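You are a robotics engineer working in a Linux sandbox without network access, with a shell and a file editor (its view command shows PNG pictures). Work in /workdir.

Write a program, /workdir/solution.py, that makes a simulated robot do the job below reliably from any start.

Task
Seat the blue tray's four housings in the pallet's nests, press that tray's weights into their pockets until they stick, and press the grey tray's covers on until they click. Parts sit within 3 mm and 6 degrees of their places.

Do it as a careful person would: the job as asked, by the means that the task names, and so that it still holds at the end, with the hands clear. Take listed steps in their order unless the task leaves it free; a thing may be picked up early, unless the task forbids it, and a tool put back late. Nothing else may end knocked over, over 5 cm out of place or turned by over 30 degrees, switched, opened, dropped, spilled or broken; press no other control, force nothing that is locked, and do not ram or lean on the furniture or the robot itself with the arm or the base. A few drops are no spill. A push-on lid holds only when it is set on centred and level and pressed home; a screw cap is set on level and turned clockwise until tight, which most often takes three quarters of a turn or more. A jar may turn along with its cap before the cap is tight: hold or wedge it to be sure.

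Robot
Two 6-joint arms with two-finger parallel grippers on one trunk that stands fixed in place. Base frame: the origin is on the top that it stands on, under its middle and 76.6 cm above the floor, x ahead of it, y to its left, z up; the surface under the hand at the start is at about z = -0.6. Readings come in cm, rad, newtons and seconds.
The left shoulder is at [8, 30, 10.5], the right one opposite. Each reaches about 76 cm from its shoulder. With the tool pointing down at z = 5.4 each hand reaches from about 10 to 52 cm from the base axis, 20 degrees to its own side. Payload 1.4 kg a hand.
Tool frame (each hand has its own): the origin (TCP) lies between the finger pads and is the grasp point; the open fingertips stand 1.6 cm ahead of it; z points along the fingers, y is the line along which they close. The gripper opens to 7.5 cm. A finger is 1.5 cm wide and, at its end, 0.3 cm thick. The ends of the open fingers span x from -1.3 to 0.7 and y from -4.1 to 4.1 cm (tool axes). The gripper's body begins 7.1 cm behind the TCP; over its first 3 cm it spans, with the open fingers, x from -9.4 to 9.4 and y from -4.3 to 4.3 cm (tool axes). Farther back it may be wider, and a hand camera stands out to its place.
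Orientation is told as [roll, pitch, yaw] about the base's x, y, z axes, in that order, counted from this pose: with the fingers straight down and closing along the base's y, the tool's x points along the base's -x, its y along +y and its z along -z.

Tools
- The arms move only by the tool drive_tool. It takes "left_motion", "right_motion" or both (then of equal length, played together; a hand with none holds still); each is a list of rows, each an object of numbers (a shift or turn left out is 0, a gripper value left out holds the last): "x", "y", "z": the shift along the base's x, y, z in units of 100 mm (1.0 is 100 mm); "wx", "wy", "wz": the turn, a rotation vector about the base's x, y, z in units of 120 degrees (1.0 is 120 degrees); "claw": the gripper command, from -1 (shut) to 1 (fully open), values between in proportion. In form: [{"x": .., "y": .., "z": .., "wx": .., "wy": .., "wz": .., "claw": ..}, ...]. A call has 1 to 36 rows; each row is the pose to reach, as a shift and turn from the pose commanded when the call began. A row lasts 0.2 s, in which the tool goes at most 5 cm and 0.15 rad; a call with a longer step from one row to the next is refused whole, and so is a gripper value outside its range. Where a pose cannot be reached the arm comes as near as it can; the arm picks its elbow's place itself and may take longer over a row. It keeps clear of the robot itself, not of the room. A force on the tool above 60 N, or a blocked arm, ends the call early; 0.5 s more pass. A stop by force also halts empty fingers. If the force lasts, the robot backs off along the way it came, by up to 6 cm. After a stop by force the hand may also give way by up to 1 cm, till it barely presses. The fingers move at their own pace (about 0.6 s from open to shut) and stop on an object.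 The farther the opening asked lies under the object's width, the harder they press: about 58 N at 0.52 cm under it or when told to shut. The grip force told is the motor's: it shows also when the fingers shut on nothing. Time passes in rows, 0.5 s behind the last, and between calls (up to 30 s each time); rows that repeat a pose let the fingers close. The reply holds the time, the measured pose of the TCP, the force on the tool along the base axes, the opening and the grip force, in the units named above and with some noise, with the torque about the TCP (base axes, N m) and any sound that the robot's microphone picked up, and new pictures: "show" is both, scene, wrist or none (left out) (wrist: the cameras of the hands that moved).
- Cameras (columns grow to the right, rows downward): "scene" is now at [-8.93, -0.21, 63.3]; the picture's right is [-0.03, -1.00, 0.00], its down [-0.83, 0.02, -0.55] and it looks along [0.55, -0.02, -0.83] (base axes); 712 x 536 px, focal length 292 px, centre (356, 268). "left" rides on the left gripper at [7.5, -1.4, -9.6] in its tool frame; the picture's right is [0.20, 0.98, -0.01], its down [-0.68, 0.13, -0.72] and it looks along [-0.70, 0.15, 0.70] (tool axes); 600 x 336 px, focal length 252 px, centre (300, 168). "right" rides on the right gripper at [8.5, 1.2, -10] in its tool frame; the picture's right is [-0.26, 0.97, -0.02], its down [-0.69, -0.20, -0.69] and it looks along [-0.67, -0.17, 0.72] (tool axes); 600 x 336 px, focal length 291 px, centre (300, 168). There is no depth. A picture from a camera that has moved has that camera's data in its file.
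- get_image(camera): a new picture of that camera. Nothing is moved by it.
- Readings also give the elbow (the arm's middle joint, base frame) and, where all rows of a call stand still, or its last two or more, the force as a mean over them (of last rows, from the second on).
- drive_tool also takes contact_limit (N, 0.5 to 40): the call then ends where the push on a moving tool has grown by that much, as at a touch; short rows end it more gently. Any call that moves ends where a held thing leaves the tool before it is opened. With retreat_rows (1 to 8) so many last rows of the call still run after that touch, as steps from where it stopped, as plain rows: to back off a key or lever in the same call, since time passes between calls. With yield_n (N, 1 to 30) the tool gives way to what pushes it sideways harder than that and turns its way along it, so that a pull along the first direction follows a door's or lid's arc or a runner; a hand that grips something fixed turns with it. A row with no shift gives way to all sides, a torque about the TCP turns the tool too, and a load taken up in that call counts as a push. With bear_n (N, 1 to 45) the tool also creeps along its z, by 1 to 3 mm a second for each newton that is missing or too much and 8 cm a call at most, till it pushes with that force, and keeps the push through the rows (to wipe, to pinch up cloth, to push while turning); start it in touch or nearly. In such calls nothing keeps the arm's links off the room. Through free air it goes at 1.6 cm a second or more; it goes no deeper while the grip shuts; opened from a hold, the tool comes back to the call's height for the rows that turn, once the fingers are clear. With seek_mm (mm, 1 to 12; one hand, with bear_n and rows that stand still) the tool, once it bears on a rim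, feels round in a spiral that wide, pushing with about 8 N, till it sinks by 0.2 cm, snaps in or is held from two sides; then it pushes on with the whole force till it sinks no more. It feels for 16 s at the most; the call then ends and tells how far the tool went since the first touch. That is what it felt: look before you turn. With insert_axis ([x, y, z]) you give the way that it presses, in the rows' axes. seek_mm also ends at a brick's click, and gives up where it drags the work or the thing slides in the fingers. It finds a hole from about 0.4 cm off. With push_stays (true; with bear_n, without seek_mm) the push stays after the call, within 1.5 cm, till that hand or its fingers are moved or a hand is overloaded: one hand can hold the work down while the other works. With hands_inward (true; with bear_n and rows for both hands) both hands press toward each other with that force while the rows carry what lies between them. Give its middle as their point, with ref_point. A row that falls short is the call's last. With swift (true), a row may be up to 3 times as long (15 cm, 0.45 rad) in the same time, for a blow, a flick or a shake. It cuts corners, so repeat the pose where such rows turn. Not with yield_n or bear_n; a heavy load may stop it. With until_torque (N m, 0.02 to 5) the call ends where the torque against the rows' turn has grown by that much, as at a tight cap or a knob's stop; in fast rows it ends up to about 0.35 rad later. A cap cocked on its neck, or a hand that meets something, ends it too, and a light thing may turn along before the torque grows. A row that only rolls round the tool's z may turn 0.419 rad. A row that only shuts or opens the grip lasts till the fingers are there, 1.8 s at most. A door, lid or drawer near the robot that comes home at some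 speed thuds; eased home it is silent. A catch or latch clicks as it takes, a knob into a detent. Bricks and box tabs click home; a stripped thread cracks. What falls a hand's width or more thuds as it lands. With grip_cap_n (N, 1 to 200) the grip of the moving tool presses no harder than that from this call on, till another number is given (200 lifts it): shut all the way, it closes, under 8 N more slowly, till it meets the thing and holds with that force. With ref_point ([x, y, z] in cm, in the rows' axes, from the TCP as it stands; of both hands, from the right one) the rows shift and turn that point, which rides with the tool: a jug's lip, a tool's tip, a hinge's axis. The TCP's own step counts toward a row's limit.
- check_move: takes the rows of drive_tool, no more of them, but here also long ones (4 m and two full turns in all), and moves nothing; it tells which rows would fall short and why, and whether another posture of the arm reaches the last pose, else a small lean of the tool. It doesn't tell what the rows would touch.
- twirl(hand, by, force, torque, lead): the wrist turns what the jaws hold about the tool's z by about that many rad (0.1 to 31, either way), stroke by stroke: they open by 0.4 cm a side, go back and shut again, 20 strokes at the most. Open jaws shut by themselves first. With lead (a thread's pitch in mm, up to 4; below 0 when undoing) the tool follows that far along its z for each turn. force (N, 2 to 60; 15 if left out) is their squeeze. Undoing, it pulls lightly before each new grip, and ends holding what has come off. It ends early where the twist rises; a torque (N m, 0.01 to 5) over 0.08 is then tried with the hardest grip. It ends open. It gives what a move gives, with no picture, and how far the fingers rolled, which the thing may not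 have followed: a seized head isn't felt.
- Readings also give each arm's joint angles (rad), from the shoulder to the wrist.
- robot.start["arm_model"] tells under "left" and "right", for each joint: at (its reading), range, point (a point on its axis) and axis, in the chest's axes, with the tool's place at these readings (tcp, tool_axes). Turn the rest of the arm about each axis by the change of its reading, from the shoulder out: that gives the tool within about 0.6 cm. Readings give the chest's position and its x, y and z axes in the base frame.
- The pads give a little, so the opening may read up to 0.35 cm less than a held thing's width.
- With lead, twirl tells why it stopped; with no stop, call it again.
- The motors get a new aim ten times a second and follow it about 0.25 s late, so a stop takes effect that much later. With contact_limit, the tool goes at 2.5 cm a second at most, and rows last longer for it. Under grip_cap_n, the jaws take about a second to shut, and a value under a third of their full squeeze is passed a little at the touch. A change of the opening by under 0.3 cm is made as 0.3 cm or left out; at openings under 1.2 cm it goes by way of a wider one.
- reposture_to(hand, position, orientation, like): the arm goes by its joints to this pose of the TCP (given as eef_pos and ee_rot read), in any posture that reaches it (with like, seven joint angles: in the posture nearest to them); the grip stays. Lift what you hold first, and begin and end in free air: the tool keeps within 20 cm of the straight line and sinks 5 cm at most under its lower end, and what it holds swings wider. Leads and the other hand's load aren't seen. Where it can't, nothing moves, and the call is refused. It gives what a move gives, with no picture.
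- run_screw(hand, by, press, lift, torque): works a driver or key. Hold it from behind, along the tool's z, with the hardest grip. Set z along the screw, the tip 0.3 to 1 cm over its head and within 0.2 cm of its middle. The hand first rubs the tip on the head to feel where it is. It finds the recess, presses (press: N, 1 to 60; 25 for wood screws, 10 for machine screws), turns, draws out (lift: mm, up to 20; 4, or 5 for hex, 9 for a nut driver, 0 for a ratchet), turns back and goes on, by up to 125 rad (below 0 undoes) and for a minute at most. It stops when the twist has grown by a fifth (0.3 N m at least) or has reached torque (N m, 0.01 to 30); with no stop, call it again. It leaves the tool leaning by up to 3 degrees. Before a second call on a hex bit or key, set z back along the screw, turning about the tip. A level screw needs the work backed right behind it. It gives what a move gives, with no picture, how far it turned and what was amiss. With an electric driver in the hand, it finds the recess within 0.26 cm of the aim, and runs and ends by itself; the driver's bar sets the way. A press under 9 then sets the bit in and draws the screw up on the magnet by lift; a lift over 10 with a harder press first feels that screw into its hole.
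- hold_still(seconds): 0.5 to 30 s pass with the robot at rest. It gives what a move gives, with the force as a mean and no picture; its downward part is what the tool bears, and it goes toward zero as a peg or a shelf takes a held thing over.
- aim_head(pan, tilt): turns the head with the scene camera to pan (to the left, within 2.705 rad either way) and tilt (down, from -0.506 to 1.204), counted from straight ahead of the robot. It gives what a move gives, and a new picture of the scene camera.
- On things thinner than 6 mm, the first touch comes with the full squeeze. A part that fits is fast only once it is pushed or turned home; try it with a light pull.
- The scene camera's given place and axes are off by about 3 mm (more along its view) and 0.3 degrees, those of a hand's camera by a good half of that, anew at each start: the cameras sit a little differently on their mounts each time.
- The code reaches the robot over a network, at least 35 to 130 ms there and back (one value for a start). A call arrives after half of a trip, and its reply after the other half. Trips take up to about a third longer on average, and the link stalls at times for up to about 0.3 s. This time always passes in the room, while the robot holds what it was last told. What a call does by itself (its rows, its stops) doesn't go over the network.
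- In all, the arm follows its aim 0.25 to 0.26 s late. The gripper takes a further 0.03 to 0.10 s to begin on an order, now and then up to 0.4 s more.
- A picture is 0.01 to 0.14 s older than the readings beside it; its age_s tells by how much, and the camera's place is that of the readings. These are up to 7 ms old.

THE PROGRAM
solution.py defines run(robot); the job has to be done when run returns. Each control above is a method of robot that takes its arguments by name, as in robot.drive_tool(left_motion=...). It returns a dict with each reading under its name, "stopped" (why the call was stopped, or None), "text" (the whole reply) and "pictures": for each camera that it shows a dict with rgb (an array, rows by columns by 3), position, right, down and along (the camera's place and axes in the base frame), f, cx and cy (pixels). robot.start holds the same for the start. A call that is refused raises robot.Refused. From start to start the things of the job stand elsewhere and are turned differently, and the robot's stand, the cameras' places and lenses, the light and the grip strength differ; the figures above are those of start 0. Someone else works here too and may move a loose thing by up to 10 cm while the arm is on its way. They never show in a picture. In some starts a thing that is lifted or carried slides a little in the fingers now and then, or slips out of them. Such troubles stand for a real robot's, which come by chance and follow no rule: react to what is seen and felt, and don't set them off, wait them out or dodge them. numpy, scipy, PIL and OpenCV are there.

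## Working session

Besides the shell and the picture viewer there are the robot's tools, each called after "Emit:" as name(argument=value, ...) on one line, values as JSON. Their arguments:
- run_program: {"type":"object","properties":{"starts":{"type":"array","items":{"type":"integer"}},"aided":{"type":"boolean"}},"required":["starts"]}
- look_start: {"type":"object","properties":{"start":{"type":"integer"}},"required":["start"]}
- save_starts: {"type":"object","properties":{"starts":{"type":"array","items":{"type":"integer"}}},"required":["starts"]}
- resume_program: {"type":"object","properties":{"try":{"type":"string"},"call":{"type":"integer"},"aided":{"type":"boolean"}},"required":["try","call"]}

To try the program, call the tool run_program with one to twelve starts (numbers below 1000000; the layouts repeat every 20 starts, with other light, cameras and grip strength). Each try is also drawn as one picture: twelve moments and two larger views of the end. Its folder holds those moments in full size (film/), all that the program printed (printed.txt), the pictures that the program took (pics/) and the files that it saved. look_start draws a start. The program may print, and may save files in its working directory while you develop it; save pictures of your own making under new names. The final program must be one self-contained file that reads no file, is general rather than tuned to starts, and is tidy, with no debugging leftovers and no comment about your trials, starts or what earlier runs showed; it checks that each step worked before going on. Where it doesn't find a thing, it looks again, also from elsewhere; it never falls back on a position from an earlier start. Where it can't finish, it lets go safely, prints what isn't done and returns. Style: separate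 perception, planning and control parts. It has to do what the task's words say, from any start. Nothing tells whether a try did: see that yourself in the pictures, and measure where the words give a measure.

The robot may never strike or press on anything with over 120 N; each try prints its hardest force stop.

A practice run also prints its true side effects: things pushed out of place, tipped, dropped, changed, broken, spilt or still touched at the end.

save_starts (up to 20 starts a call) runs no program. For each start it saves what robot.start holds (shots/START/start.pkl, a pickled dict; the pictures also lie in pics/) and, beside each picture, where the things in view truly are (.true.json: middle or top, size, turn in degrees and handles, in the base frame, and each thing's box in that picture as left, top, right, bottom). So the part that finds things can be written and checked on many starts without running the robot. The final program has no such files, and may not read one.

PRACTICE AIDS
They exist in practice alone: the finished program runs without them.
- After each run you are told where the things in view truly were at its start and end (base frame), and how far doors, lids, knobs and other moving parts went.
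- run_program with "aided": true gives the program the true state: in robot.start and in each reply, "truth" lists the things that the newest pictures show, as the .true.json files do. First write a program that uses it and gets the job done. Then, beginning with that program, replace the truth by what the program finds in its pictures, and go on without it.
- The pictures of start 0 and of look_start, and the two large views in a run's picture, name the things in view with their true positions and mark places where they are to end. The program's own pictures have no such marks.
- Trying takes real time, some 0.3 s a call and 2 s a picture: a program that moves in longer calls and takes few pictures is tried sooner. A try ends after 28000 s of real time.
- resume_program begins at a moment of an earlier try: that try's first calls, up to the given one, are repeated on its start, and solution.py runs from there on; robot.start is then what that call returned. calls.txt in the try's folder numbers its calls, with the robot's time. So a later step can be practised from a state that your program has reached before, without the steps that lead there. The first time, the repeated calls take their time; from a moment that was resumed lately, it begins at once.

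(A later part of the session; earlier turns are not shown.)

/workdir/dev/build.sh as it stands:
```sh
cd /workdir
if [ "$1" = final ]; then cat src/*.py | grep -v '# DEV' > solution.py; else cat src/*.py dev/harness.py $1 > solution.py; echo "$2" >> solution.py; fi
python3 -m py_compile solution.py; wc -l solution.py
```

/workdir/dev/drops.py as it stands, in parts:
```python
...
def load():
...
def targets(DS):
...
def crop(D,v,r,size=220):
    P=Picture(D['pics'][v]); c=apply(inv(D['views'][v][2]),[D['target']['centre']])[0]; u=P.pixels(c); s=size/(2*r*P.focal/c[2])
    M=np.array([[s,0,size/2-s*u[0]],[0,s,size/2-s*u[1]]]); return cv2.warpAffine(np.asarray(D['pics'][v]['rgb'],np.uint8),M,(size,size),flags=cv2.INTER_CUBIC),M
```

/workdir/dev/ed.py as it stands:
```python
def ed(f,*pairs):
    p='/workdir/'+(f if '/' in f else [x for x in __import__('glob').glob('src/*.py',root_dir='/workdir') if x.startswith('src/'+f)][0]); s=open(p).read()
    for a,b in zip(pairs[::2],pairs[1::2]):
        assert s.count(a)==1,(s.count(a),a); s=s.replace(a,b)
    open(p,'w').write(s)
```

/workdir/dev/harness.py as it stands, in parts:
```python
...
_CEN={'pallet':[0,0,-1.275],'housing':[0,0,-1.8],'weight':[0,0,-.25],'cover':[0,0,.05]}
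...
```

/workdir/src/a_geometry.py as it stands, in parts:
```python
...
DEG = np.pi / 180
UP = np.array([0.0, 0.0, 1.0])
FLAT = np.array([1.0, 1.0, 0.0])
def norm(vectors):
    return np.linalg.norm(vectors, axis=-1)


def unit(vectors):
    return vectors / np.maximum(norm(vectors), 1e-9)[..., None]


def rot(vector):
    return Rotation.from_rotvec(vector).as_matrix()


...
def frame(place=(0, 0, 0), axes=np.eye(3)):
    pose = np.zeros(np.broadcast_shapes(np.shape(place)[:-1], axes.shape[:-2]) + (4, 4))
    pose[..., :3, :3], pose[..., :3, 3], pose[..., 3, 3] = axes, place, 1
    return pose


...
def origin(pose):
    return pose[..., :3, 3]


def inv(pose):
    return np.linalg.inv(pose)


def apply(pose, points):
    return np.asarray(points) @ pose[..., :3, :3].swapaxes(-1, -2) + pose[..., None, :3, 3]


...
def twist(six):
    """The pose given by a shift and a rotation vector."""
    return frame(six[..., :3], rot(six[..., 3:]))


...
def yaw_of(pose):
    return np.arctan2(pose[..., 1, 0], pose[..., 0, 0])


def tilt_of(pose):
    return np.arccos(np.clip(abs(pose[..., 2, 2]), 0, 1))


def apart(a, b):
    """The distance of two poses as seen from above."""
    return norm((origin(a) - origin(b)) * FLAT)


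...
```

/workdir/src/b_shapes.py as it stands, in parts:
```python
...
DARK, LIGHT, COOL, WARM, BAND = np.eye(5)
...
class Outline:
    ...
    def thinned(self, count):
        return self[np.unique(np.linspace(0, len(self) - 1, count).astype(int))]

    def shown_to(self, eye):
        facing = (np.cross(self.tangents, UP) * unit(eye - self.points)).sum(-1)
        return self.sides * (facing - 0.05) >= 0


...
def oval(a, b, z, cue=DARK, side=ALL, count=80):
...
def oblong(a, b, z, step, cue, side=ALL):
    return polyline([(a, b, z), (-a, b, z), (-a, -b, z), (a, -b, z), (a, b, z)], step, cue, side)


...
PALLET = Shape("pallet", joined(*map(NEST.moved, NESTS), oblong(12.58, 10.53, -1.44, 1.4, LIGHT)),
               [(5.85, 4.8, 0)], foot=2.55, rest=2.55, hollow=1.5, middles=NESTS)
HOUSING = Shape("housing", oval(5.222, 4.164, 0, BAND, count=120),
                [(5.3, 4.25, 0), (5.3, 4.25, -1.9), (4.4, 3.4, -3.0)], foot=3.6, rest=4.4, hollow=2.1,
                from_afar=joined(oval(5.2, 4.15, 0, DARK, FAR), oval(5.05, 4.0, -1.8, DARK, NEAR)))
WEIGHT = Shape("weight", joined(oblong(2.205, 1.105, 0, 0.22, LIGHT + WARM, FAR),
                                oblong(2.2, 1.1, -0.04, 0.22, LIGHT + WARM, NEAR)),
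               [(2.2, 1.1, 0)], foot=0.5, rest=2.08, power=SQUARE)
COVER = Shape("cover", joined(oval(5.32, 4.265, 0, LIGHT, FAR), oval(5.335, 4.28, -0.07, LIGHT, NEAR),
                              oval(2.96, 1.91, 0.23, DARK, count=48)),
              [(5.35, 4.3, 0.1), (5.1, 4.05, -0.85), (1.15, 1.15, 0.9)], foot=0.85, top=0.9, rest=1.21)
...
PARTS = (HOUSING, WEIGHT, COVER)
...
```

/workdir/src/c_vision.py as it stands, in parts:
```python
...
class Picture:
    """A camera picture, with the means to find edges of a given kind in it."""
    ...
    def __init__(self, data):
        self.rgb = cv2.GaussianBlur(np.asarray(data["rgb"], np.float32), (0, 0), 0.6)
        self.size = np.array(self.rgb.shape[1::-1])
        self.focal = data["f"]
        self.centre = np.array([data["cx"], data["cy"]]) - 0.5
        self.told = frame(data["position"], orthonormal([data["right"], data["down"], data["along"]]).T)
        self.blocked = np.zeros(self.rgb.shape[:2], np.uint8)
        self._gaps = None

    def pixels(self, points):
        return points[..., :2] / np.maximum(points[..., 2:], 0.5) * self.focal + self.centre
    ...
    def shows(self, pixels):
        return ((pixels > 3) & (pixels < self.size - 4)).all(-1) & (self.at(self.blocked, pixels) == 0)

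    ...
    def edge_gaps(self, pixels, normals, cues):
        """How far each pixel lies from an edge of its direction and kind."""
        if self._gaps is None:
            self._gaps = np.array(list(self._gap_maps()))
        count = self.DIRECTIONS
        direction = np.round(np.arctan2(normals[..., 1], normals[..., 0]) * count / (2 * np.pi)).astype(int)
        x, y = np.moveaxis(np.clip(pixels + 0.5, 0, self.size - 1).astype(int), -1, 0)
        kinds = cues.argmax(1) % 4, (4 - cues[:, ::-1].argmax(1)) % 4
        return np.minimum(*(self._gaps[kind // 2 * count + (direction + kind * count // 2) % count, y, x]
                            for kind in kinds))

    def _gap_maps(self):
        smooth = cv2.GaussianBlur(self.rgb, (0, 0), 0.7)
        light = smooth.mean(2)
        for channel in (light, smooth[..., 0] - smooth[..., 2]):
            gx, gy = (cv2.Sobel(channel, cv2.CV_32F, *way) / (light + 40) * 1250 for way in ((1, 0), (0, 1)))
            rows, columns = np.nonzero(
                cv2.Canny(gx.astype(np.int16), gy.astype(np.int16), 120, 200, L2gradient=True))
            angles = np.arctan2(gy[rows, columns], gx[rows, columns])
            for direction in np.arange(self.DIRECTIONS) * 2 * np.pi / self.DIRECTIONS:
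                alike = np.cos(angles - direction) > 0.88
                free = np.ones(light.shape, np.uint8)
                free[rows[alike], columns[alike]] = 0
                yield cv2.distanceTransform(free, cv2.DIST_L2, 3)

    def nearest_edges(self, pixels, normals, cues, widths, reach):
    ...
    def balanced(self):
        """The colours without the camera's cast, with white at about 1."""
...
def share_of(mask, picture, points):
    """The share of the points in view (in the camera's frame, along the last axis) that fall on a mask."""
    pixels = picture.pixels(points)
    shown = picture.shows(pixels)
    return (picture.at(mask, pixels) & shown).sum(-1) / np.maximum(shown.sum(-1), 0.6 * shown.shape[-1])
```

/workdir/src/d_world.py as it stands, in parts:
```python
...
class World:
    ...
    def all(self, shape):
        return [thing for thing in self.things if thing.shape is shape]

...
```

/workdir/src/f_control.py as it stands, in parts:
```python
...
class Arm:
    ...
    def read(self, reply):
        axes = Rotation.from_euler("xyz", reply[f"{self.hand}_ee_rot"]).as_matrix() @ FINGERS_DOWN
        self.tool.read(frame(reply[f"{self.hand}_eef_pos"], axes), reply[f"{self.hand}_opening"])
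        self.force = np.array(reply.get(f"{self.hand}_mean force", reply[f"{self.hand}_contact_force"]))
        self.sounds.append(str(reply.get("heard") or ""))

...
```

View /workdir/v/a.png

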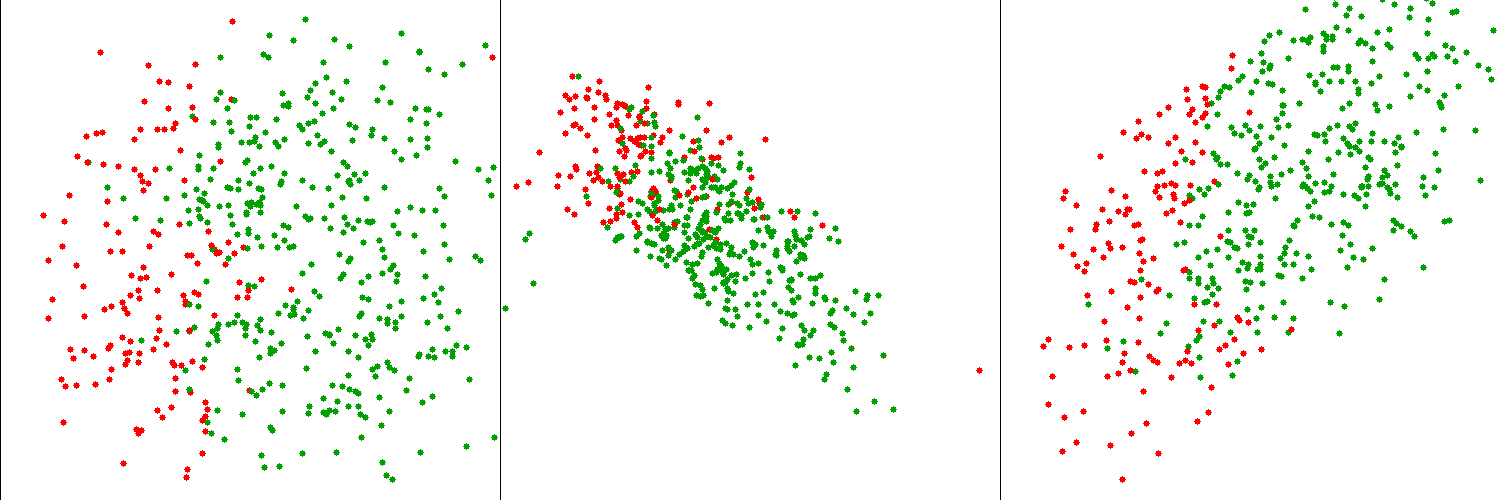

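```bash
cd /workdir && export OMP_NUM_THREADS=1; cp -r src /tmp/src_before_hunt; cat dev/ed.py; python3 - <<'E'
exec(open('dev/ed.py').read())
ed('c','''        self._gaps = None

''','''        self._gaps = {}

''','''        if self._gaps is None:
            self._gaps = np.array(list(self._gap_maps()))
        count = self.DIRECTIONS
        direction = np.round(np.arctan2(normals[..., 1], normals[..., 0]) * count / (2 * np.pi)).astype(int)
        x, y = np.moveaxis(np.clip(pixels + 0.5, 0, self.size - 1).astype(int), -1, 0)
        kinds = cues.argmax(1) % 4, (4 - cues[:, ::-1].argmax(1)) % 4
        return np.minimum(*(self._gaps[kind // 2 * count + (direction + kind * count // 2) % count, y, x]
                            for kind in kinds))

    def _gap_maps(self):
        smooth = cv2.GaussianBlur(self.rgb, (0, 0), 0.7)
        light = smooth.mean(2)
        for channel in (light, smooth[..., 0] - smooth[..., 2]):
            gx, gy = (cv2.Sobel(channel, cv2.CV_32F, *way) / (light + 40) * 1250 for way in ((1, 0), (0, 1)))
            rows, columns = np.nonzero(
                cv2.Canny(gx.astype(np.int16), gy.astype(np.int16), 120, 200, L2gradient=True))
            angles = np.arctan2(gy[rows, columns], gx[rows, columns])
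            for direction in np.arange(self.DIRECTIONS) * 2 * np.pi / self.DIRECTIONS:
                alike = np.cos(angles - direction) > 0.88
                free = np.ones(light.shape, np.uint8)
                free[rows[alike], columns[alike]] = 0
                yield cv2.distanceTransform(free, cv2.DIST_L2, 3)
''','''        turns = np.arctan2(normals[..., 1], normals[..., 0]) / (2 * np.pi)
        direction = np.round(turns * self.DIRECTIONS).astype(int) % self.DIRECTIONS
        x, y = np.moveaxis(np.clip(pixels + 0.5, 0, self.size - 1).astype(int), -1, 0)
        where = (direction * self.size[1] + y) * self.size[0] + x
        gaps = np.empty(where.shape, np.float32)
        for cue in set(map(tuple, cues)):
            if cue not in self._gaps:
                self._gaps[cue] = np.array(list(self._gap_maps(np.array(cue))), np.float16).ravel()
            which = (cues == cue).all(1)
            gaps[..., which] = self._gaps[cue][where[..., which]]
        return gaps

    def _gap_maps(self, cue):
        smooth = cv2.GaussianBlur(self.rgb, (0, 0), 0.7)
        light, warmth = smooth.mean(2), smooth[..., 0] - smooth[..., 2]
        edges = []
        for channel, kind in ((light, DARK + BAND), (-light, LIGHT), (warmth, COOL), (-warmth, WARM)):
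            if cue @ kind:
                gx, gy = (cv2.Sobel(channel, cv2.CV_32F, *way) / (light + 40) * 1250 for way in ((1, 0), (0, 1)))
                found = np.nonzero(cv2.Canny(gx.astype(np.int16), gy.astype(np.int16), 120, 200, L2gradient=True))
                edges.append((*found, np.arctan2(gy[found], gx[found])))
        rows, columns, angles = map(np.concatenate, zip(*edges))
        for direction in np.arange(self.DIRECTIONS) * 2 * np.pi / self.DIRECTIONS:
            alike = np.cos(angles - direction) > 0.88
            free = np.ones(light.shape, np.uint8)
            free[rows[alike], columns[alike]] = 0
            yield cv2.distanceTransform(free, cv2.DIST_L2, 3)
''')
E
sh dev/build.sh; cat > dev/hunt0.py <<'E'
def mismatch(views, poses, tolerance):
    total = 0
    for picture, lens, outline in views:
        local = (inv(lens) @ poses).astype(np.float32)
        axes = local[:, :3, :3].swapaxes(1, 2)
        points = outline.points.astype(np.float32) @ axes + origin(local)[:, None]
        pixels = picture.pixels(points)
        normals = (picture.pixels(points + 0.1 * outline.tangents.astype(np.float32) @ axes) - pixels)[..., ::-1] * [-1, 1]
        reach = np.maximum(2, tolerance * picture.focal / points[..., 2])
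        misses = np.minimum(picture.edge_gaps(pixels, normals, outline.cues) / reach, 1)
        facing = (axes @ origin(local)[..., None])[..., 0] @ np.cross(outline.tangents, UP).T
        shown = outline.sides * facing <= 0
        total += (np.where(picture.shows(pixels), misses, 0.65) * shown).sum(1) / shown.sum(1)
    return total / len(views)

def hunt(views, poses):
    chance = np.random.default_rng(0)
    size = norm(views[0][2].points).max()
    few = [(p, l, o.thinned(32)) for p, l, o in views]
    costs = np.concatenate([mismatch(few, some, 1.0) for some in np.array_split(poses, len(poses) // 2000 + 1)])
    views = [(p, l, o.thinned(72)) for p, l, o in views]
    for count, tolerance in np.geomspace((600, 1.0), (25, 0.25), 24):
        poses = poses[np.argsort(costs)[:int(count)]]
        steps = chance.normal(size=(12 * len(poses), 6)) * 0.3 * tolerance * np.array([1, 1, 1, 2.5 / size, 2.5 / size, 1.5 / size])
        steps[::12] = 0
        trials = np.repeat(poses, 12, 0) @ twist(steps)
        costs = mismatch(views, trials, tolerance)
        best = 12 * np.arange(len(poses)) + costs.reshape(-1, 12).argmin(1)
        poses, costs = trials[best], costs[best]
    while costs.min() < 1:
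        best = poses[costs.argmin()]
        yield best, costs.min()
        costs[apart(poses, best) < 1] = 1
E
cat > dev/hunttest.py <<'E'
exec(open('/workdir/dev/drops.py').read()); exec(open('/workdir/dev/hunt0.py').read())
import time
DS=targets(load()); SH={s.name:s for s in (PALLET,*PARTS)}
ANY=oblong(2.2,1.1,-.03,.22,LIGHT+DARK+WARM); tiles=[]
for i,D in enumerate(DS):
    if D['shape'][0] not in sys.argv[1]: continue
    sh=SH[D['shape']]; views=[]; t0=time.time()
    for data,(n,c,lens,bl) in zip(D['pics'],D['views']):
        P=Picture(data); P.blocked=bl; views.append((P,lens,ANY if sh is WEIGHT else (sh.from_afar or sh.outline) if c=='scene' else sh.outline))
    rng=np.random.default_rng(0); N=100000
    r,a=12*rng.random(N)**.7,rng.uniform(0,2*np.pi,N); z=rng.uniform(sh.foot,sh.foot+5,N)
    poses=frame(np.c_[r*np.cos(a),r*np.sin(a),z]+D['last']*FLAT+origin(D['table']),rot(rng.normal(size=(N,3))*FLAT*16*DEG)@rot(rng.uniform(-1.57,1.57,(N,1))*UP))
    for c in [origin(p) for n,p in D['things'] if n==sh.name]+[np.array(x['centre']) for x in D['earlier'] if norm(np.array(x['centre'])-D['target']['centre'])>1.2]: poses=poses[apart(poses,frame(c))>(1.5 if sh is WEIGHT else 3)]
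    R=list(hunt(views,poses))[:4]; T=D['target']
    print(i,f"{time.time()-t0:.0f}s",*[f"| {c:.2f} d{norm((apply(p,[_CEN[sh.name]])[0]-T['centre'])*FLAT):.1f} z{(apply(p,[_CEN[sh.name]])[0]-T['centre'])[2]:.1f} t{tilt_of(p)/DEG:.0f}/{T['tilt']} y{(yaw_of(p)/DEG-T['yaw']+90)%180-90:.0f}" for p,c in R],flush=True)
    ims=[]
    for v in (0,1):
        im,M=crop(D,v,6 if sh is WEIGHT else 10,200)
        for k,(p,c) in list(enumerate(R[:2]))[::-1]:
            for u in views[v][0].pixels(apply(inv(views[v][1])@p,views[v][2].points))@M[:,:2].T+M[:,2]: cv2.circle(im,tuple(np.round(u).astype(int).tolist()),1,((255,0,0),(255,255,0))[k],-1)
        ims.append(im)
    im=np.hstack(ims); cv2.putText(im,str(i),(4,16),0,.55,(255,0,0),2); tiles.append(im)
while len(tiles)%4: tiles.append(0*im)
cv2.imwrite(f'/workdir/v/{sys.argv[1]}.png',np.vstack([np.hstack(tiles[i:i+4]) for i in range(0,len(tiles),4)])[...,::-1])
E
(python3 dev/hunttest.py hc > /tmp/hc.txt 2>&1 &) ; python3 dev/hunttest.py w; sleep 20; cat /tmp/hc.txt
```

```text
def ed(f,*pairs):
    p='/workdir/'+(f if '/' in f else [x for x in __import__('glob').glob('src/*.py',root_dir='/workdir') if x.startswith('src/'+f)][0]); s=open(p).read()
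    for a,b in zip(pairs[::2],pairs[1::2]):
        assert s.count(a)==1,(s.count(a),a); s=s.replace(a,b)
    open(p,'w').write(s)
1685 solution.py
0 4s | 0.21 d8.5 z0.7 t49/15 y-41 | 0.21 d7.0 z-1.3 t52/15 y66 | 0.22 d11.5 z-0.3 t48/15 y-70 | 0.22 d6.0 z-0.7 t51/15 y50
1 3s | 0.24 d7.4 z-0.3 t58/0 y-31 | 0.25 d2.9 z1.8 t72/0 y7 | 0.28 d5.7 z-0.5 t56/0 y16 | 0.30 d4.1 z-0.3 t66/0 y13
2 3s | 0.19 d0.5 z-0.4 t6/0 y-1
4 3s | 0.23 d0.6 z-0.1 t8/0 y-1 | 0.29 d9.4 z0.2 t56/0 y49 | 0.30 d8.3 z4.1 t82/0 y13 | 0.30 d10.9 z1.2 t50/0 y37
5 3s | 0.13 d0.6 z0.0 t18/17 y0 | 0.19 d5.6 z-0.7 t68/17 y80 | 0.19 d4.5 z-0.0 t74/17 y79
6 3s | 0.27 d13.9 z-0.7 t51/133 y31 | 0.27 d10.1 z-0.1 t52/133 y-37 | 0.28 d10.5 z3.6 t81/133 y-65 | 0.29 d12.6 z0.9 t75/133 y-90
7 3s | 0.21 d0.6 z-0.0 t29/34 y-1 | 0.23 d4.5 z1.7 t68/34 y-86 | 0.29 d8.7 z2.8 t80/34 y9 | 0.30 d6.4 z0.9 t55/34 y-51
12 3s | 0.25 d0.3 z0.2 t24/24 y3 | 0.27 d9.0 z-3.4 t51/24 y80 | 0.28 d7.5 z-1.5 t52/24 y-40 | 0.30 d6.3 z-2.3 t48/24 y-79
13 3s | 0.28 d6.5 z-0.3 t51/22 y-77 | 0.29 d4.4 z1.1 t56/22 y76 | 0.31 d5.8 z3.4 t80/22 y34 | 0.31 d4.1 z1.2 t57/22 y82
14 3s | 0.26 d0.5 z0.1 t13/10 y-0 | 0.27 d8.6 z1.5 t59/10 y-78 | 0.30 d7.1 z2.4 t57/10 y-86 | 0.33 d7.9 z4.9 t56/10 y-71
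15 3s | 0.23 d3.7 z1.9 t63/22 y-25 | 0.30 d7.3 z2.5 t76/22 y56 | 0.31 d9.1 z2.5 t80/22 y61 | 0.33 d4.6 z-0.3 t52/22 y-55
26 3s | 0.23 d1.0 z-0.0 t24/159 y0 | 0.33 d7.0 z1.7 t77/159 y-63 | 0.33 d5.1 z4.0 t79/159 y50 | 0.34 d11.9 z2.0 t53/159 y-74
27 3s | 0.31 d4.1 z1.1 t65/173 y-71 | 0.32 d5.1 z0.9 t58/173 y-57 | 0.32 d14.2 z4.0 t71/173 y9 | 0.34 d6.6 z1.1 t54/173 y51
28 3s | 0.22 d5.1 z0.3 t76/0 y68 | 0.23 d1.0 z-0.1 t6/0 y0 | 0.26 d3.0 z-1.1 t67/0 y62 | 0.27 d5.1 z-0.0 t75/0 y75
29 3s | 0.25 d1.0 z-0.2 t16/180 y-0 | 0.29 d10.1 z0.3 t51/180 y-69 | 0.34 d10.8 z2.1 t50/180 y-40 | 0.34 d5.7 z0.5 t55/180 y-48
33 4s | 0.24 d7.3 z-0.5 t53/90 y-65 | 0.27 d4.9 z3.1 t54/90 y57 | 0.29 d7.2 z1.5 t50/90 y74 | 0.30 d6.5 z3.6 t56/90 y-70
34 4s | 0.16 d0.1 z-0.1 t5/0 y-1
35 3s | 0.26 d8.0 z-0.1 t45/25 y-70 | 0.26 d0.3 z-0.2 t20/25 y-2 | 0.27 d6.5 z2.4 t84/25 y-7 | 0.27 d8.8 z2.8 t64/25 y4
36 3s | 0.17 d12.3 z1.5 t46/12 y-78 | 0.21 d0.1 z-0.1 t20/12 y2 | 0.25 d11.5 z-0.6 t46/12 y-89 | 0.25 d6.4 z-0.4 t42/12 y70
41 3s | 0.12 d0.3 z0.1 t24/22 y-1
42 4s | 0.25 d0.2 z0.1 t23/30 y2 | 0.26 d10.7 z0.6 t55/30 y-66 | 0.29 d8.2 z2.7 t90/30 y3 | 0.30 d2.9 z4.5 t50/30 y-3
43 4s | 0.12 d0.3 z0.0 t1/0 y1 | 0.20 d5.0 z1.1 t53/0 y-87 | 0.21 d7.4 z-0.3 t58/0 y60 | 0.21 d6.4 z-1.1 t52/0 y-60
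44 4s | 0.19 d0.2 z0.1 t26/27 y-0 | 0.23 d5.3 z0.9 t69/27 y-2
3 4s | 0.22 d0.3 z-0.2 t10/12 y3
8 4s | 0.24 d0.7 z-0.2 t1/0 y-2
9 4s | 0.18 d0.7 z-0.3 t2/3 y1
10 4s | 0.26 d0.3 z-0.2 t3/0 y-1
11 4s | 0.35 d0.7 z-0.3 t8/8 y2
16 4s | 0.25 d0.3 z0.2 t2/2 y-2
17 4s | 0.19 d0.5 z-0.0 t14/15 y-1
18 4s | 0.16 d0.4 z0.1 t6/8 y-1
19 4s | 0.15 d0.4 z0.0 t1/0 y-0
20 4s | 0.42 d0.6 z-0.4 t37/41 y-0 | 0.44 d13.3 z-2.5 t1/41 y5 | 0.49 d17.0 z-2.3 t3/41 y-4
21 4s | 0.33 d0.5 z-0.3 t7/0 y6
22 3s | 0.35 d0.4 z-0.1 t4/0 y-3
23 3s | 0.34 d0.5 z-0.1 t3/0 y-1
24 4s | 0.30 d0.4 z-0.4 t2/0 y3
25 3s | 0.33 d9.4 z-0.5 t8/0 y-21
30 4s | 0.21 d0.8 z-0.3 t8/8 y-1
31 4s | 0.26 d0.8 z-0.3 t32/34 y-0
32 4s | 0.33 d0.8 z0.1 t3/2 y1
37 4s | 0.15 d0.2 z-0.1 t1/1 y-1
38 4s | 0.26 d0.2 z-0.2 t3/4 y0
39 4s | 0.26 d0.5 z-0.3 t12/13 y1
40 4s | 0.33 d0.4 z-0.1 t19/21 y-0
45 4s | 0.22 d0.3 z0.1 t3/3 y-2
46 4s | 0.13 d0.3 z-0.1 t0/0 y0
47 4s | 0.14 d0.4 z-0.1 t1/1 y-0
48 4s | 0.34 d0.2 z0.0 t24/26 y1
```

```bash
cd /workdir && export OMP_NUM_THREADS=1; python3 - <<'E'
exec(open('dev/ed.py').read())
ed('dev/hunt0.py','''        facing = (axes @ origin(local)[..., None])[..., 0] @ np.cross(outline.tangents, UP).T
        shown = outline.sides * facing <= 0
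        total += (np.where(picture.shows(pixels), misses, 0.65) * shown).sum(1) / shown.sum(1)
    return total / len(views)''','''        eyes = -origin(local)[:, None] @ local[:, :3, :3]
        shown = outline.shown_to(eyes)
        total += (np.where(picture.shows(pixels) & (unit(eyes)[..., 2] > 0.3), misses, 0.65) * shown).sum(1) / shown.sum(1)
    return total / len(views) + 0.15 * tilt_of(poses) ** 2''')
ed('dev/hunttest.py',"ANY=oblong(2.2,1.1,-.03,.22,LIGHT+DARK+WARM)","ANY=oblong(1,1,-.03,.125,LIGHT+DARK+WARM); ANY.points*=[2.2,1.1,1]")
E
python3 dev/hunttest.py w
```

```text
0 5s | 0.23 d0.4 z-0.2 t11/15 y1 | 0.36 d6.6 z-1.0 t6/15 y-6
1 5s | 0.32 d6.3 z0.2 t8/0 y7 | 0.34 d0.4 z-0.2 t7/0 y0
2 5s | 0.19 d0.4 z-0.3 t4/0 y1
4 5s | 0.19 d0.6 z-0.3 t6/0 y1 | 0.38 d8.4 z2.8 t9/0 y3
5 5s | 0.14 d0.6 z-0.0 t18/17 y1
6 5s | 0.31 d8.5 z1.1 t6/133 y-84
7 5s | 0.28 d0.6 z0.1 t24/34 y-1 | 0.44 d11.1 z3.9 t30/34 y-17 | 0.46 d10.1 z4.0 t21/34 y-47
12 5s | 0.29 d0.3 z0.2 t28/24 y4 | 0.36 d9.7 z-0.7 t9/24 y36
13 5s | 0.44 d6.0 z2.0 t18/22 y27 | 0.44 d9.1 z1.0 t13/22 y-83 | 0.44 d8.6 z2.1 t11/22 y-4 | 0.46 d9.5 z2.1 t4/22 y15
14 5s | 0.25 d0.5 z0.1 t10/10 y-0 | 0.41 d10.0 z3.0 t6/10 y-30 | 0.46 d7.4 z3.3 t17/10 y7
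15 5s | 0.41 d8.8 z1.8 t12/22 y18 | 0.46 d9.1 z2.4 t20/22 y-34 | 0.47 d6.4 z1.6 t19/22 y55 | 0.48 d9.7 z2.3 t19/22 y38
26 5s | 0.24 d0.9 z-0.2 t21/159 y-2 | 0.39 d7.6 z1.8 t7/159 y55
27 5s | 0.39 d10.6 z0.6 t9/173 y9 | 0.40 d5.8 z1.5 t10/173 y12
28 5s | 0.20 d1.0 z0.1 t10/0 y-1
29 5s | 0.30 d0.9 z-0.1 t7/180 y1 | 0.39 d10.4 z2.1 t8/180 y70 | 0.48 d6.1 z3.3 t28/180 y-56 | 0.49 d7.9 z4.9 t24/180 y13
33 5s | 0.42 d9.5 z1.0 t10/90 y8 | 0.44 d7.6 z1.7 t8/90 y-88 | 0.44 d7.9 z3.2 t31/90 y-58 | 0.46 d8.2 z2.7 t8/90 y-85
34 5s | 0.16 d0.1 z-0.1 t2/0 y1
35 5s | 0.32 d0.1 z-0.2 t21/25 y1 | 0.33 d10.8 z1.5 t15/25 y-8
36 5s | 0.19 d0.1 z0.1 t15/12 y-0 | 0.41 d9.0 z-1.3 t8/12 y-85
41 5s | 0.19 d0.3 z0.1 t24/22 y3
42 5s | 0.27 d0.3 z-0.1 t19/30 y-0 | 0.44 d10.8 z0.9 t9/30 y1
43 5s | 0.09 d0.3 z0.0 t3/0 y1 | 0.44 d12.3 z1.7 t4/0 y12 | 0.47 d10.5 z-0.7 t15/0 y0
44 5s | 0.24 d0.1 z-0.0 t28/27 y-0
```

View /workdir/v/w.png

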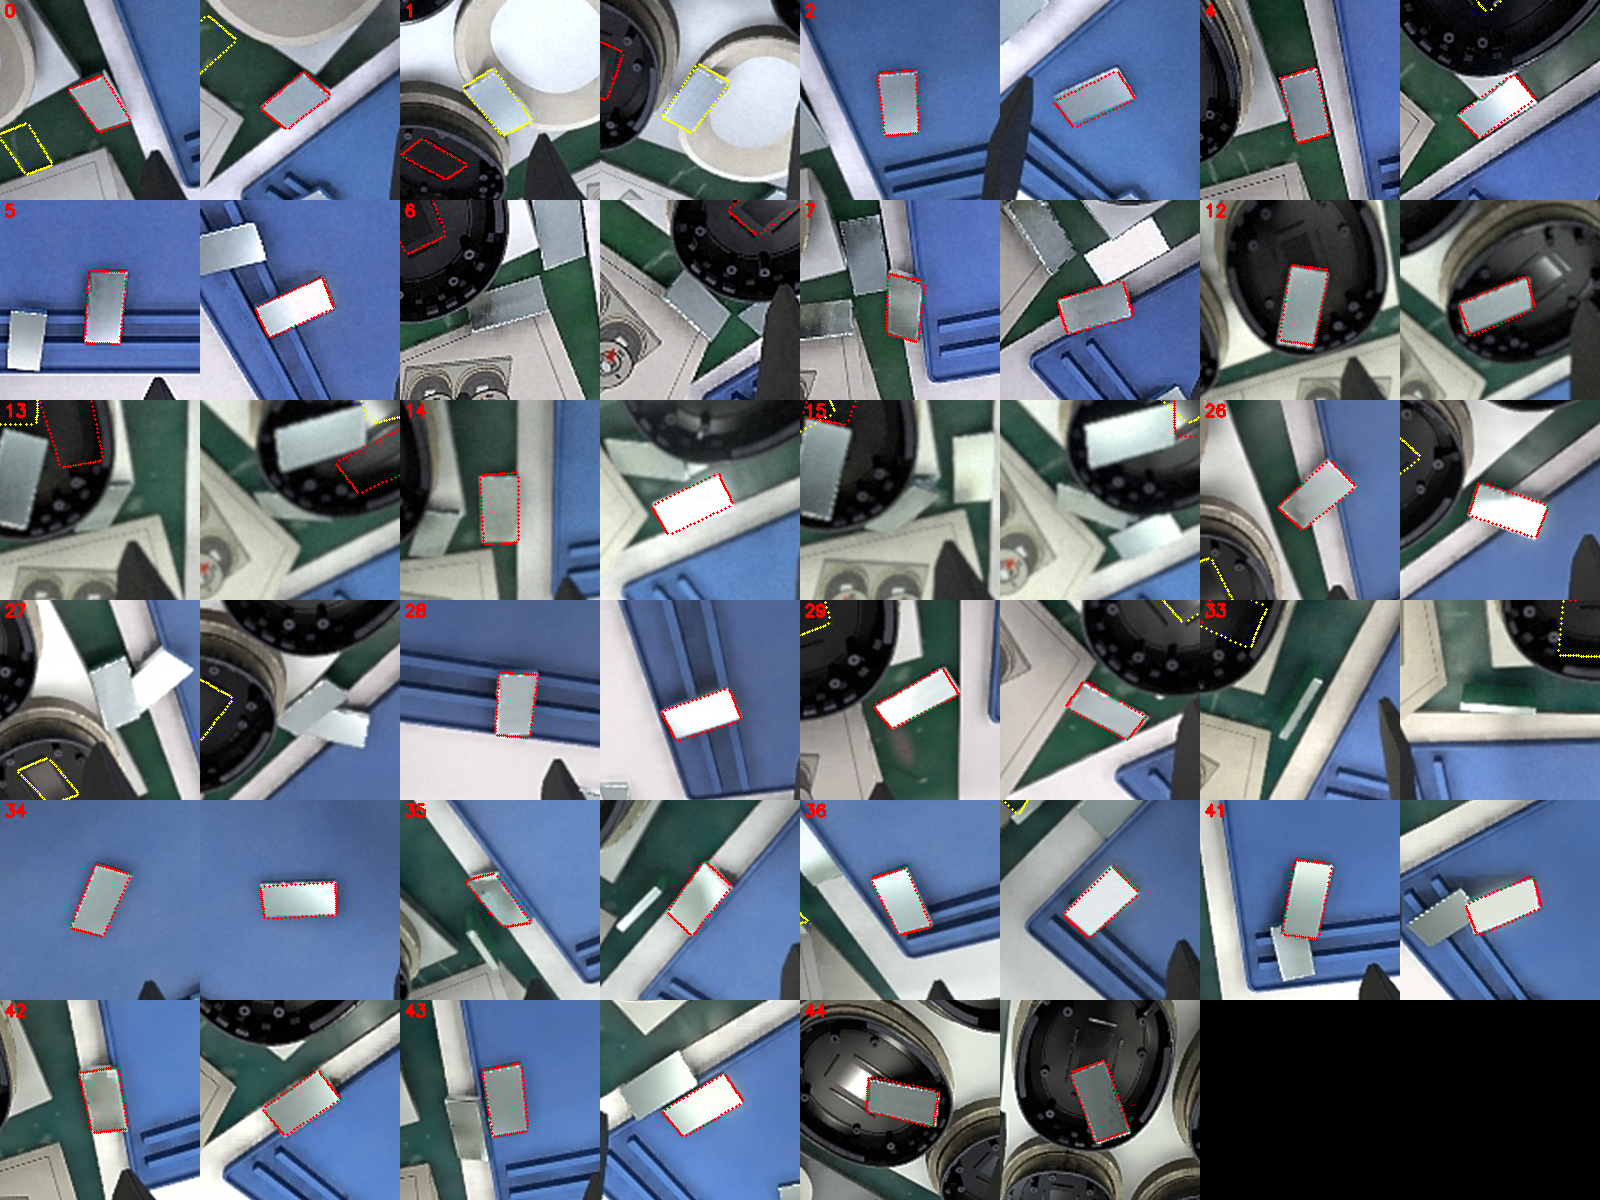

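```bash
cd /workdir && export OMP_NUM_THREADS=1; python3 - <<'E'
exec(open('dev/ed.py').read())
ed('dev/hunt0.py','for picture, lens, outline in views:','for picture, lens, outline, face, mask in views:',
"    return total / len(views) + 0.15","        total += 0.4 * np.maximum(0.8 - share_of(mask, picture, apply(local, face)), 0)\n    return total / len(views) + 0.15",
"[(p, l, o.thinned(32)) for p, l, o in views]","[(p, l, o.thinned(32),f,m) for p, l, o,f,m in views]",
"[(p, l, o.thinned(72)) for p, l, o in views]","[(p, l, o.thinned(72),f,m) for p, l, o,f,m in views]")
ed('dev/hunttest.py',"if c=='scene' else sh.outline))","if c=='scene' else sh.outline,oval(.75*sh.slices[0][0],.7*sh.slices[0][1],0,count=12).points,own(P)[sh]))",
"tiles=[]\n","""tiles=[]
def own(P):
    c=P.balanced(); l=c.mean(2); s=np.ptp(c,axis=2)
    return {HOUSING:(l<.3)&(s<.07),WEIGHT:(l>.25)&(s<.35*l),COVER:(s<.22*l)&(l>.55)}
""",
"    R=list(hunt(views,poses))[:4]; T=D['target']\n","""    T=D['target']; R=list(hunt(views,poses))[:1]; far=3 if sh is WEIGHT else 6
    R+=[x for x in hunt(views,poses[apart(poses,frame(T['centre']))>far]) if apart(x[0],frame(T['centre']))>1.5][:2]
""")
E
(python3 dev/hunttest.py hc > /tmp/hc.txt 2>&1 &) ; python3 dev/hunttest.py w; sleep 45; cat /tmp/hc.txt
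```

```text
0 11s | 0.23 d0.4 z-0.2 t12/15 y1 | 0.50 d12.5 z2.8 t7/15 y-40 | 0.52 d13.8 z4.0 t13/15 y-36
1 11s | 0.31 d0.4 z-0.2 t2/0 y1 | 0.44 d3.2 z-1.4 t28/0 y-17
2 10s | 0.18 d0.5 z-0.4 t5/0 y-0 | 0.29 d7.1 z-0.5 t8/0 y14 | 0.47 d6.0 z-0.5 t5/0 y-78
4 10s | 0.18 d0.6 z-0.2 t4/0 y1 | 0.49 d11.3 z2.1 t13/0 y-13 | 0.50 d12.4 z5.0 t7/0 y-53
5 10s | 0.15 d0.6 z0.0 t22/17 y1 | 0.15 d5.4 z0.2 t4/17 y-4 | 0.26 d10.9 z-1.3 t5/17 y2
6 10s | 0.39 d0.4 z-0.1 t12/133 y2 | 0.44 d16.0 z4.8 t1/133 y-19 | 0.47 d6.5 z0.6 t5/133 y-21
7 10s | 0.28 d0.6 z-0.1 t24/34 y-2 | 0.48 d11.4 z1.0 t14/34 y-2 | 0.48 d8.7 z4.4 t13/34 y-9
12 10s | 0.27 d0.3 z0.1 t23/24 y3 | 0.50 d9.2 z0.9 t10/24 y1 | 0.50 d10.3 z1.5 t4/24 y71
13 10s | 0.46 d7.2 z4.7 t19/22 y50 | 0.48 d7.1 z0.5 t2/22 y-4 | 0.48 d6.2 z2.0 t9/22 y-6
14 10s | 0.24 d0.5 z0.2 t10/10 y-1 | 0.31 d9.1 z3.5 t21/10 y-30 | 0.49 d9.9 z2.0 t4/10 y-29
15 10s | 0.41 d0.5 z0.2 t17/22 y2 | 0.36 d6.1 z2.6 t18/22 y21 | 0.49 d6.9 z3.7 t23/22 y-25
26 11s | 0.24 d0.9 z-0.2 t23/159 y-0 | 0.46 d3.6 z-1.2 t6/159 y55 | 0.50 d3.8 z-0.7 t15/159 y62
27 11s | 0.35 d0.9 z-0.1 t15/173 y-1 | 0.50 d4.5 z-0.7 t5/173 y16 | 0.52 d3.7 z0.8 t28/173 y-87
28 11s | 0.21 d1.0 z0.0 t10/0 y1 | 0.21 d9.2 z-0.2 t3/0 y-14
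29 11s | 0.29 d1.0 z-0.2 t10/180 y0 | 0.50 d7.3 z4.7 t19/180 y53 | 0.50 d10.0 z3.2 t18/180 y-65
33 11s | 0.45 d10.1 z0.9 t12/90 y-20 | 0.46 d10.1 z0.9 t12/90 y-23 | 0.47 d10.4 z2.1 t12/90 y-23
34 10s | 0.16 d0.1 z-0.1 t5/0 y-1 | 0.46 d12.0 z1.5 t1/0 y44 | 0.52 d11.4 z-0.6 t7/0 y47
35 11s | 0.29 d0.1 z-0.2 t20/25 y1 | 0.39 d4.1 z-0.8 t12/25 y-2 | 0.44 d5.7 z0.1 t8/25 y-6
36 10s | 0.18 d0.2 z-0.0 t17/12 y1 | 0.41 d10.3 z-0.5 t3/12 y-5 | 0.41 d9.9 z-1.2 t7/12 y-3
41 10s | 0.16 d0.3 z0.1 t25/22 y0 | 0.37 d4.5 z-0.0 t5/22 y25 | 0.49 d15.4 z3.2 t11/22 y-12
42 11s | 0.27 d0.3 z-0.1 t26/30 y0 | 0.46 d11.7 z1.1 t5/30 y66 | 0.47 d13.2 z2.3 t11/30 y-33
43 10s | 0.09 d0.3 z0.1 t2/0 y0 | 0.46 d3.5 z-0.7 t34/0 y1 | 0.50 d12.2 z2.5 t15/0 y-26
44 10s | 0.24 d0.1 z-0.0 t27/27 y1 | 0.49 d6.4 z-1.9 t26/27 y-11 | 0.49 d5.1 z-0.0 t26/27 y5
3 11s | 0.22 d0.3 z-0.1 t11/12 y3 | 0.68 d10.0 z2.6 t2/12 y65 | 0.71 d10.1 z3.9 t8/12 y-60
8 10s | 0.24 d0.7 z-0.2 t2/0 y-2 | 0.71 d12.4 z-1.9 t3/0 y70 | 0.71 d10.7 z0.8 t16/0 y-37
9 10s | 0.19 d0.7 z-0.2 t1/3 y-1 | 0.72 d12.9 z3.6 t13/3 y-64 | 0.73 d10.3 z4.6 t11/3 y-52
10 10s | 0.27 d0.3 z-0.1 t2/0 y-2 | 0.26 d8.5 z-0.1 t2/0 y-11
11 10s | 0.36 d0.8 z-0.4 t7/8 y-2 | 0.72 d14.1 z1.0 t6/8 y49 | 0.72 d14.6 z4.4 t5/8 y-20
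16 10s | 0.25 d0.3 z0.2 t2/2 y-1 | 0.46 d9.7 z0.7 t6/2 y26 | 0.60 d7.3 z4.3 t27/2 y-89
17 10s | 0.18 d0.5 z0.1 t14/15 y0 | 0.59 d11.6 z0.5 t7/15 y-54 | 0.64 d11.8 z2.0 t6/15 y-42
18 10s | 0.16 d0.4 z-0.0 t8/8 y1 | 0.50 d11.0 z0.4 t3/8 y-5 | 0.61 d10.0 z1.7 t24/8 y70
19 10s | 0.16 d0.4 z0.1 t1/0 y-1 | 0.74 d10.1 z2.7 t9/0 y42 | 0.74 d10.3 z2.5 t17/0 y39
20 10s | 0.49 d0.5 z-0.4 t36/41 y0 | 0.81 d13.2 z-2.7 t10/41 y11 | 0.83 d5.8 z-2.6 t37/41 y38
21 11s | 0.34 d0.5 z-0.1 t4/0 y3 | 0.68 d4.3 z-3.5 t1/0 y0 | 0.71 d10.1 z-3.5 t3/0 y2
22 10s | 0.35 d0.4 z-0.1 t6/0 y-3 | 0.53 d14.0 z-0.1 t35/0 y-13 | 0.55 d10.3 z0.8 t10/0 y13
23 10s | 0.34 d0.5 z-0.1 t4/0 y-6 | 0.43 d10.4 z-0.2 t1/0 y-32 | 0.62 d9.6 z-0.6 t16/0 y-29
24 10s | 0.30 d0.4 z-0.4 t3/0 y2 | 0.34 d10.4 z-0.2 t3/0 y-57
25 10s | 0.33 d9.4 z-0.3 t2/0 y-25 | 0.33 d9.3 z-0.3 t2/0 y-19
30 11s | 0.23 d0.9 z-0.3 t9/8 y-1 | 0.70 d12.4 z-0.8 t21/8 y-2 | 0.72 d11.6 z-1.9 t11/8 y-82
31 11s | 0.31 d0.8 z-0.2 t33/34 y1 | 0.64 d15.6 z3.1 t22/34 y5 | 0.72 d14.3 z1.2 t40/34 y-70
32 10s | 0.35 d0.9 z-0.0 t4/2 y-0 | 0.70 d12.0 z3.9 t10/2 y25 | 0.71 d12.7 z4.7 t3/2 y35
37 11s | 0.17 d0.3 z-0.1 t2/1 y-4 | 0.68 d12.0 z2.2 t1/1 y62 | 0.69 d10.7 z2.6 t4/1 y87
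38 10s | 0.25 d0.2 z-0.2 t3/4 y-2 | 0.57 d9.7 z0.4 t5/4 y-65 | 0.62 d8.7 z1.8 t24/4 y5
39 10s | 0.28 d0.5 z-0.2 t13/13 y-2 | 0.68 d10.7 z2.2 t16/13 y81 | 0.70 d11.6 z1.1 t13/13 y-66
40 10s | 0.35 d0.4 z-0.1 t21/21 y1 | 0.41 d10.1 z-1.6 t13/21 y-89 | 0.60 d8.8 z-0.3 t13/21 y71
45 10s | 0.22 d0.3 z0.0 t3/3 y-1 | 0.72 d12.5 z-2.0 t4/3 y-46 | 0.74 d11.5 z-0.7 t5/3 y-58
46 10s | 0.14 d0.3 z-0.1 t3/0 y2 | 0.37 d12.0 z0.1 t4/0 y-80 | 0.58 d11.2 z3.5 t11/0 y-69
47 11s | 0.14 d0.4 z-0.1 t1/1 y1 | 0.72 d11.7 z3.2 t8/1 y86 | 0.75 d13.3 z1.5 t6/1 y5
48 10s | 0.36 d0.1 z-0.1 t24/26 y-0 | 0.55 d7.9 z-0.5 t7/26 y61 | 0.61 d6.9 z0.7 t8/26 y84
```

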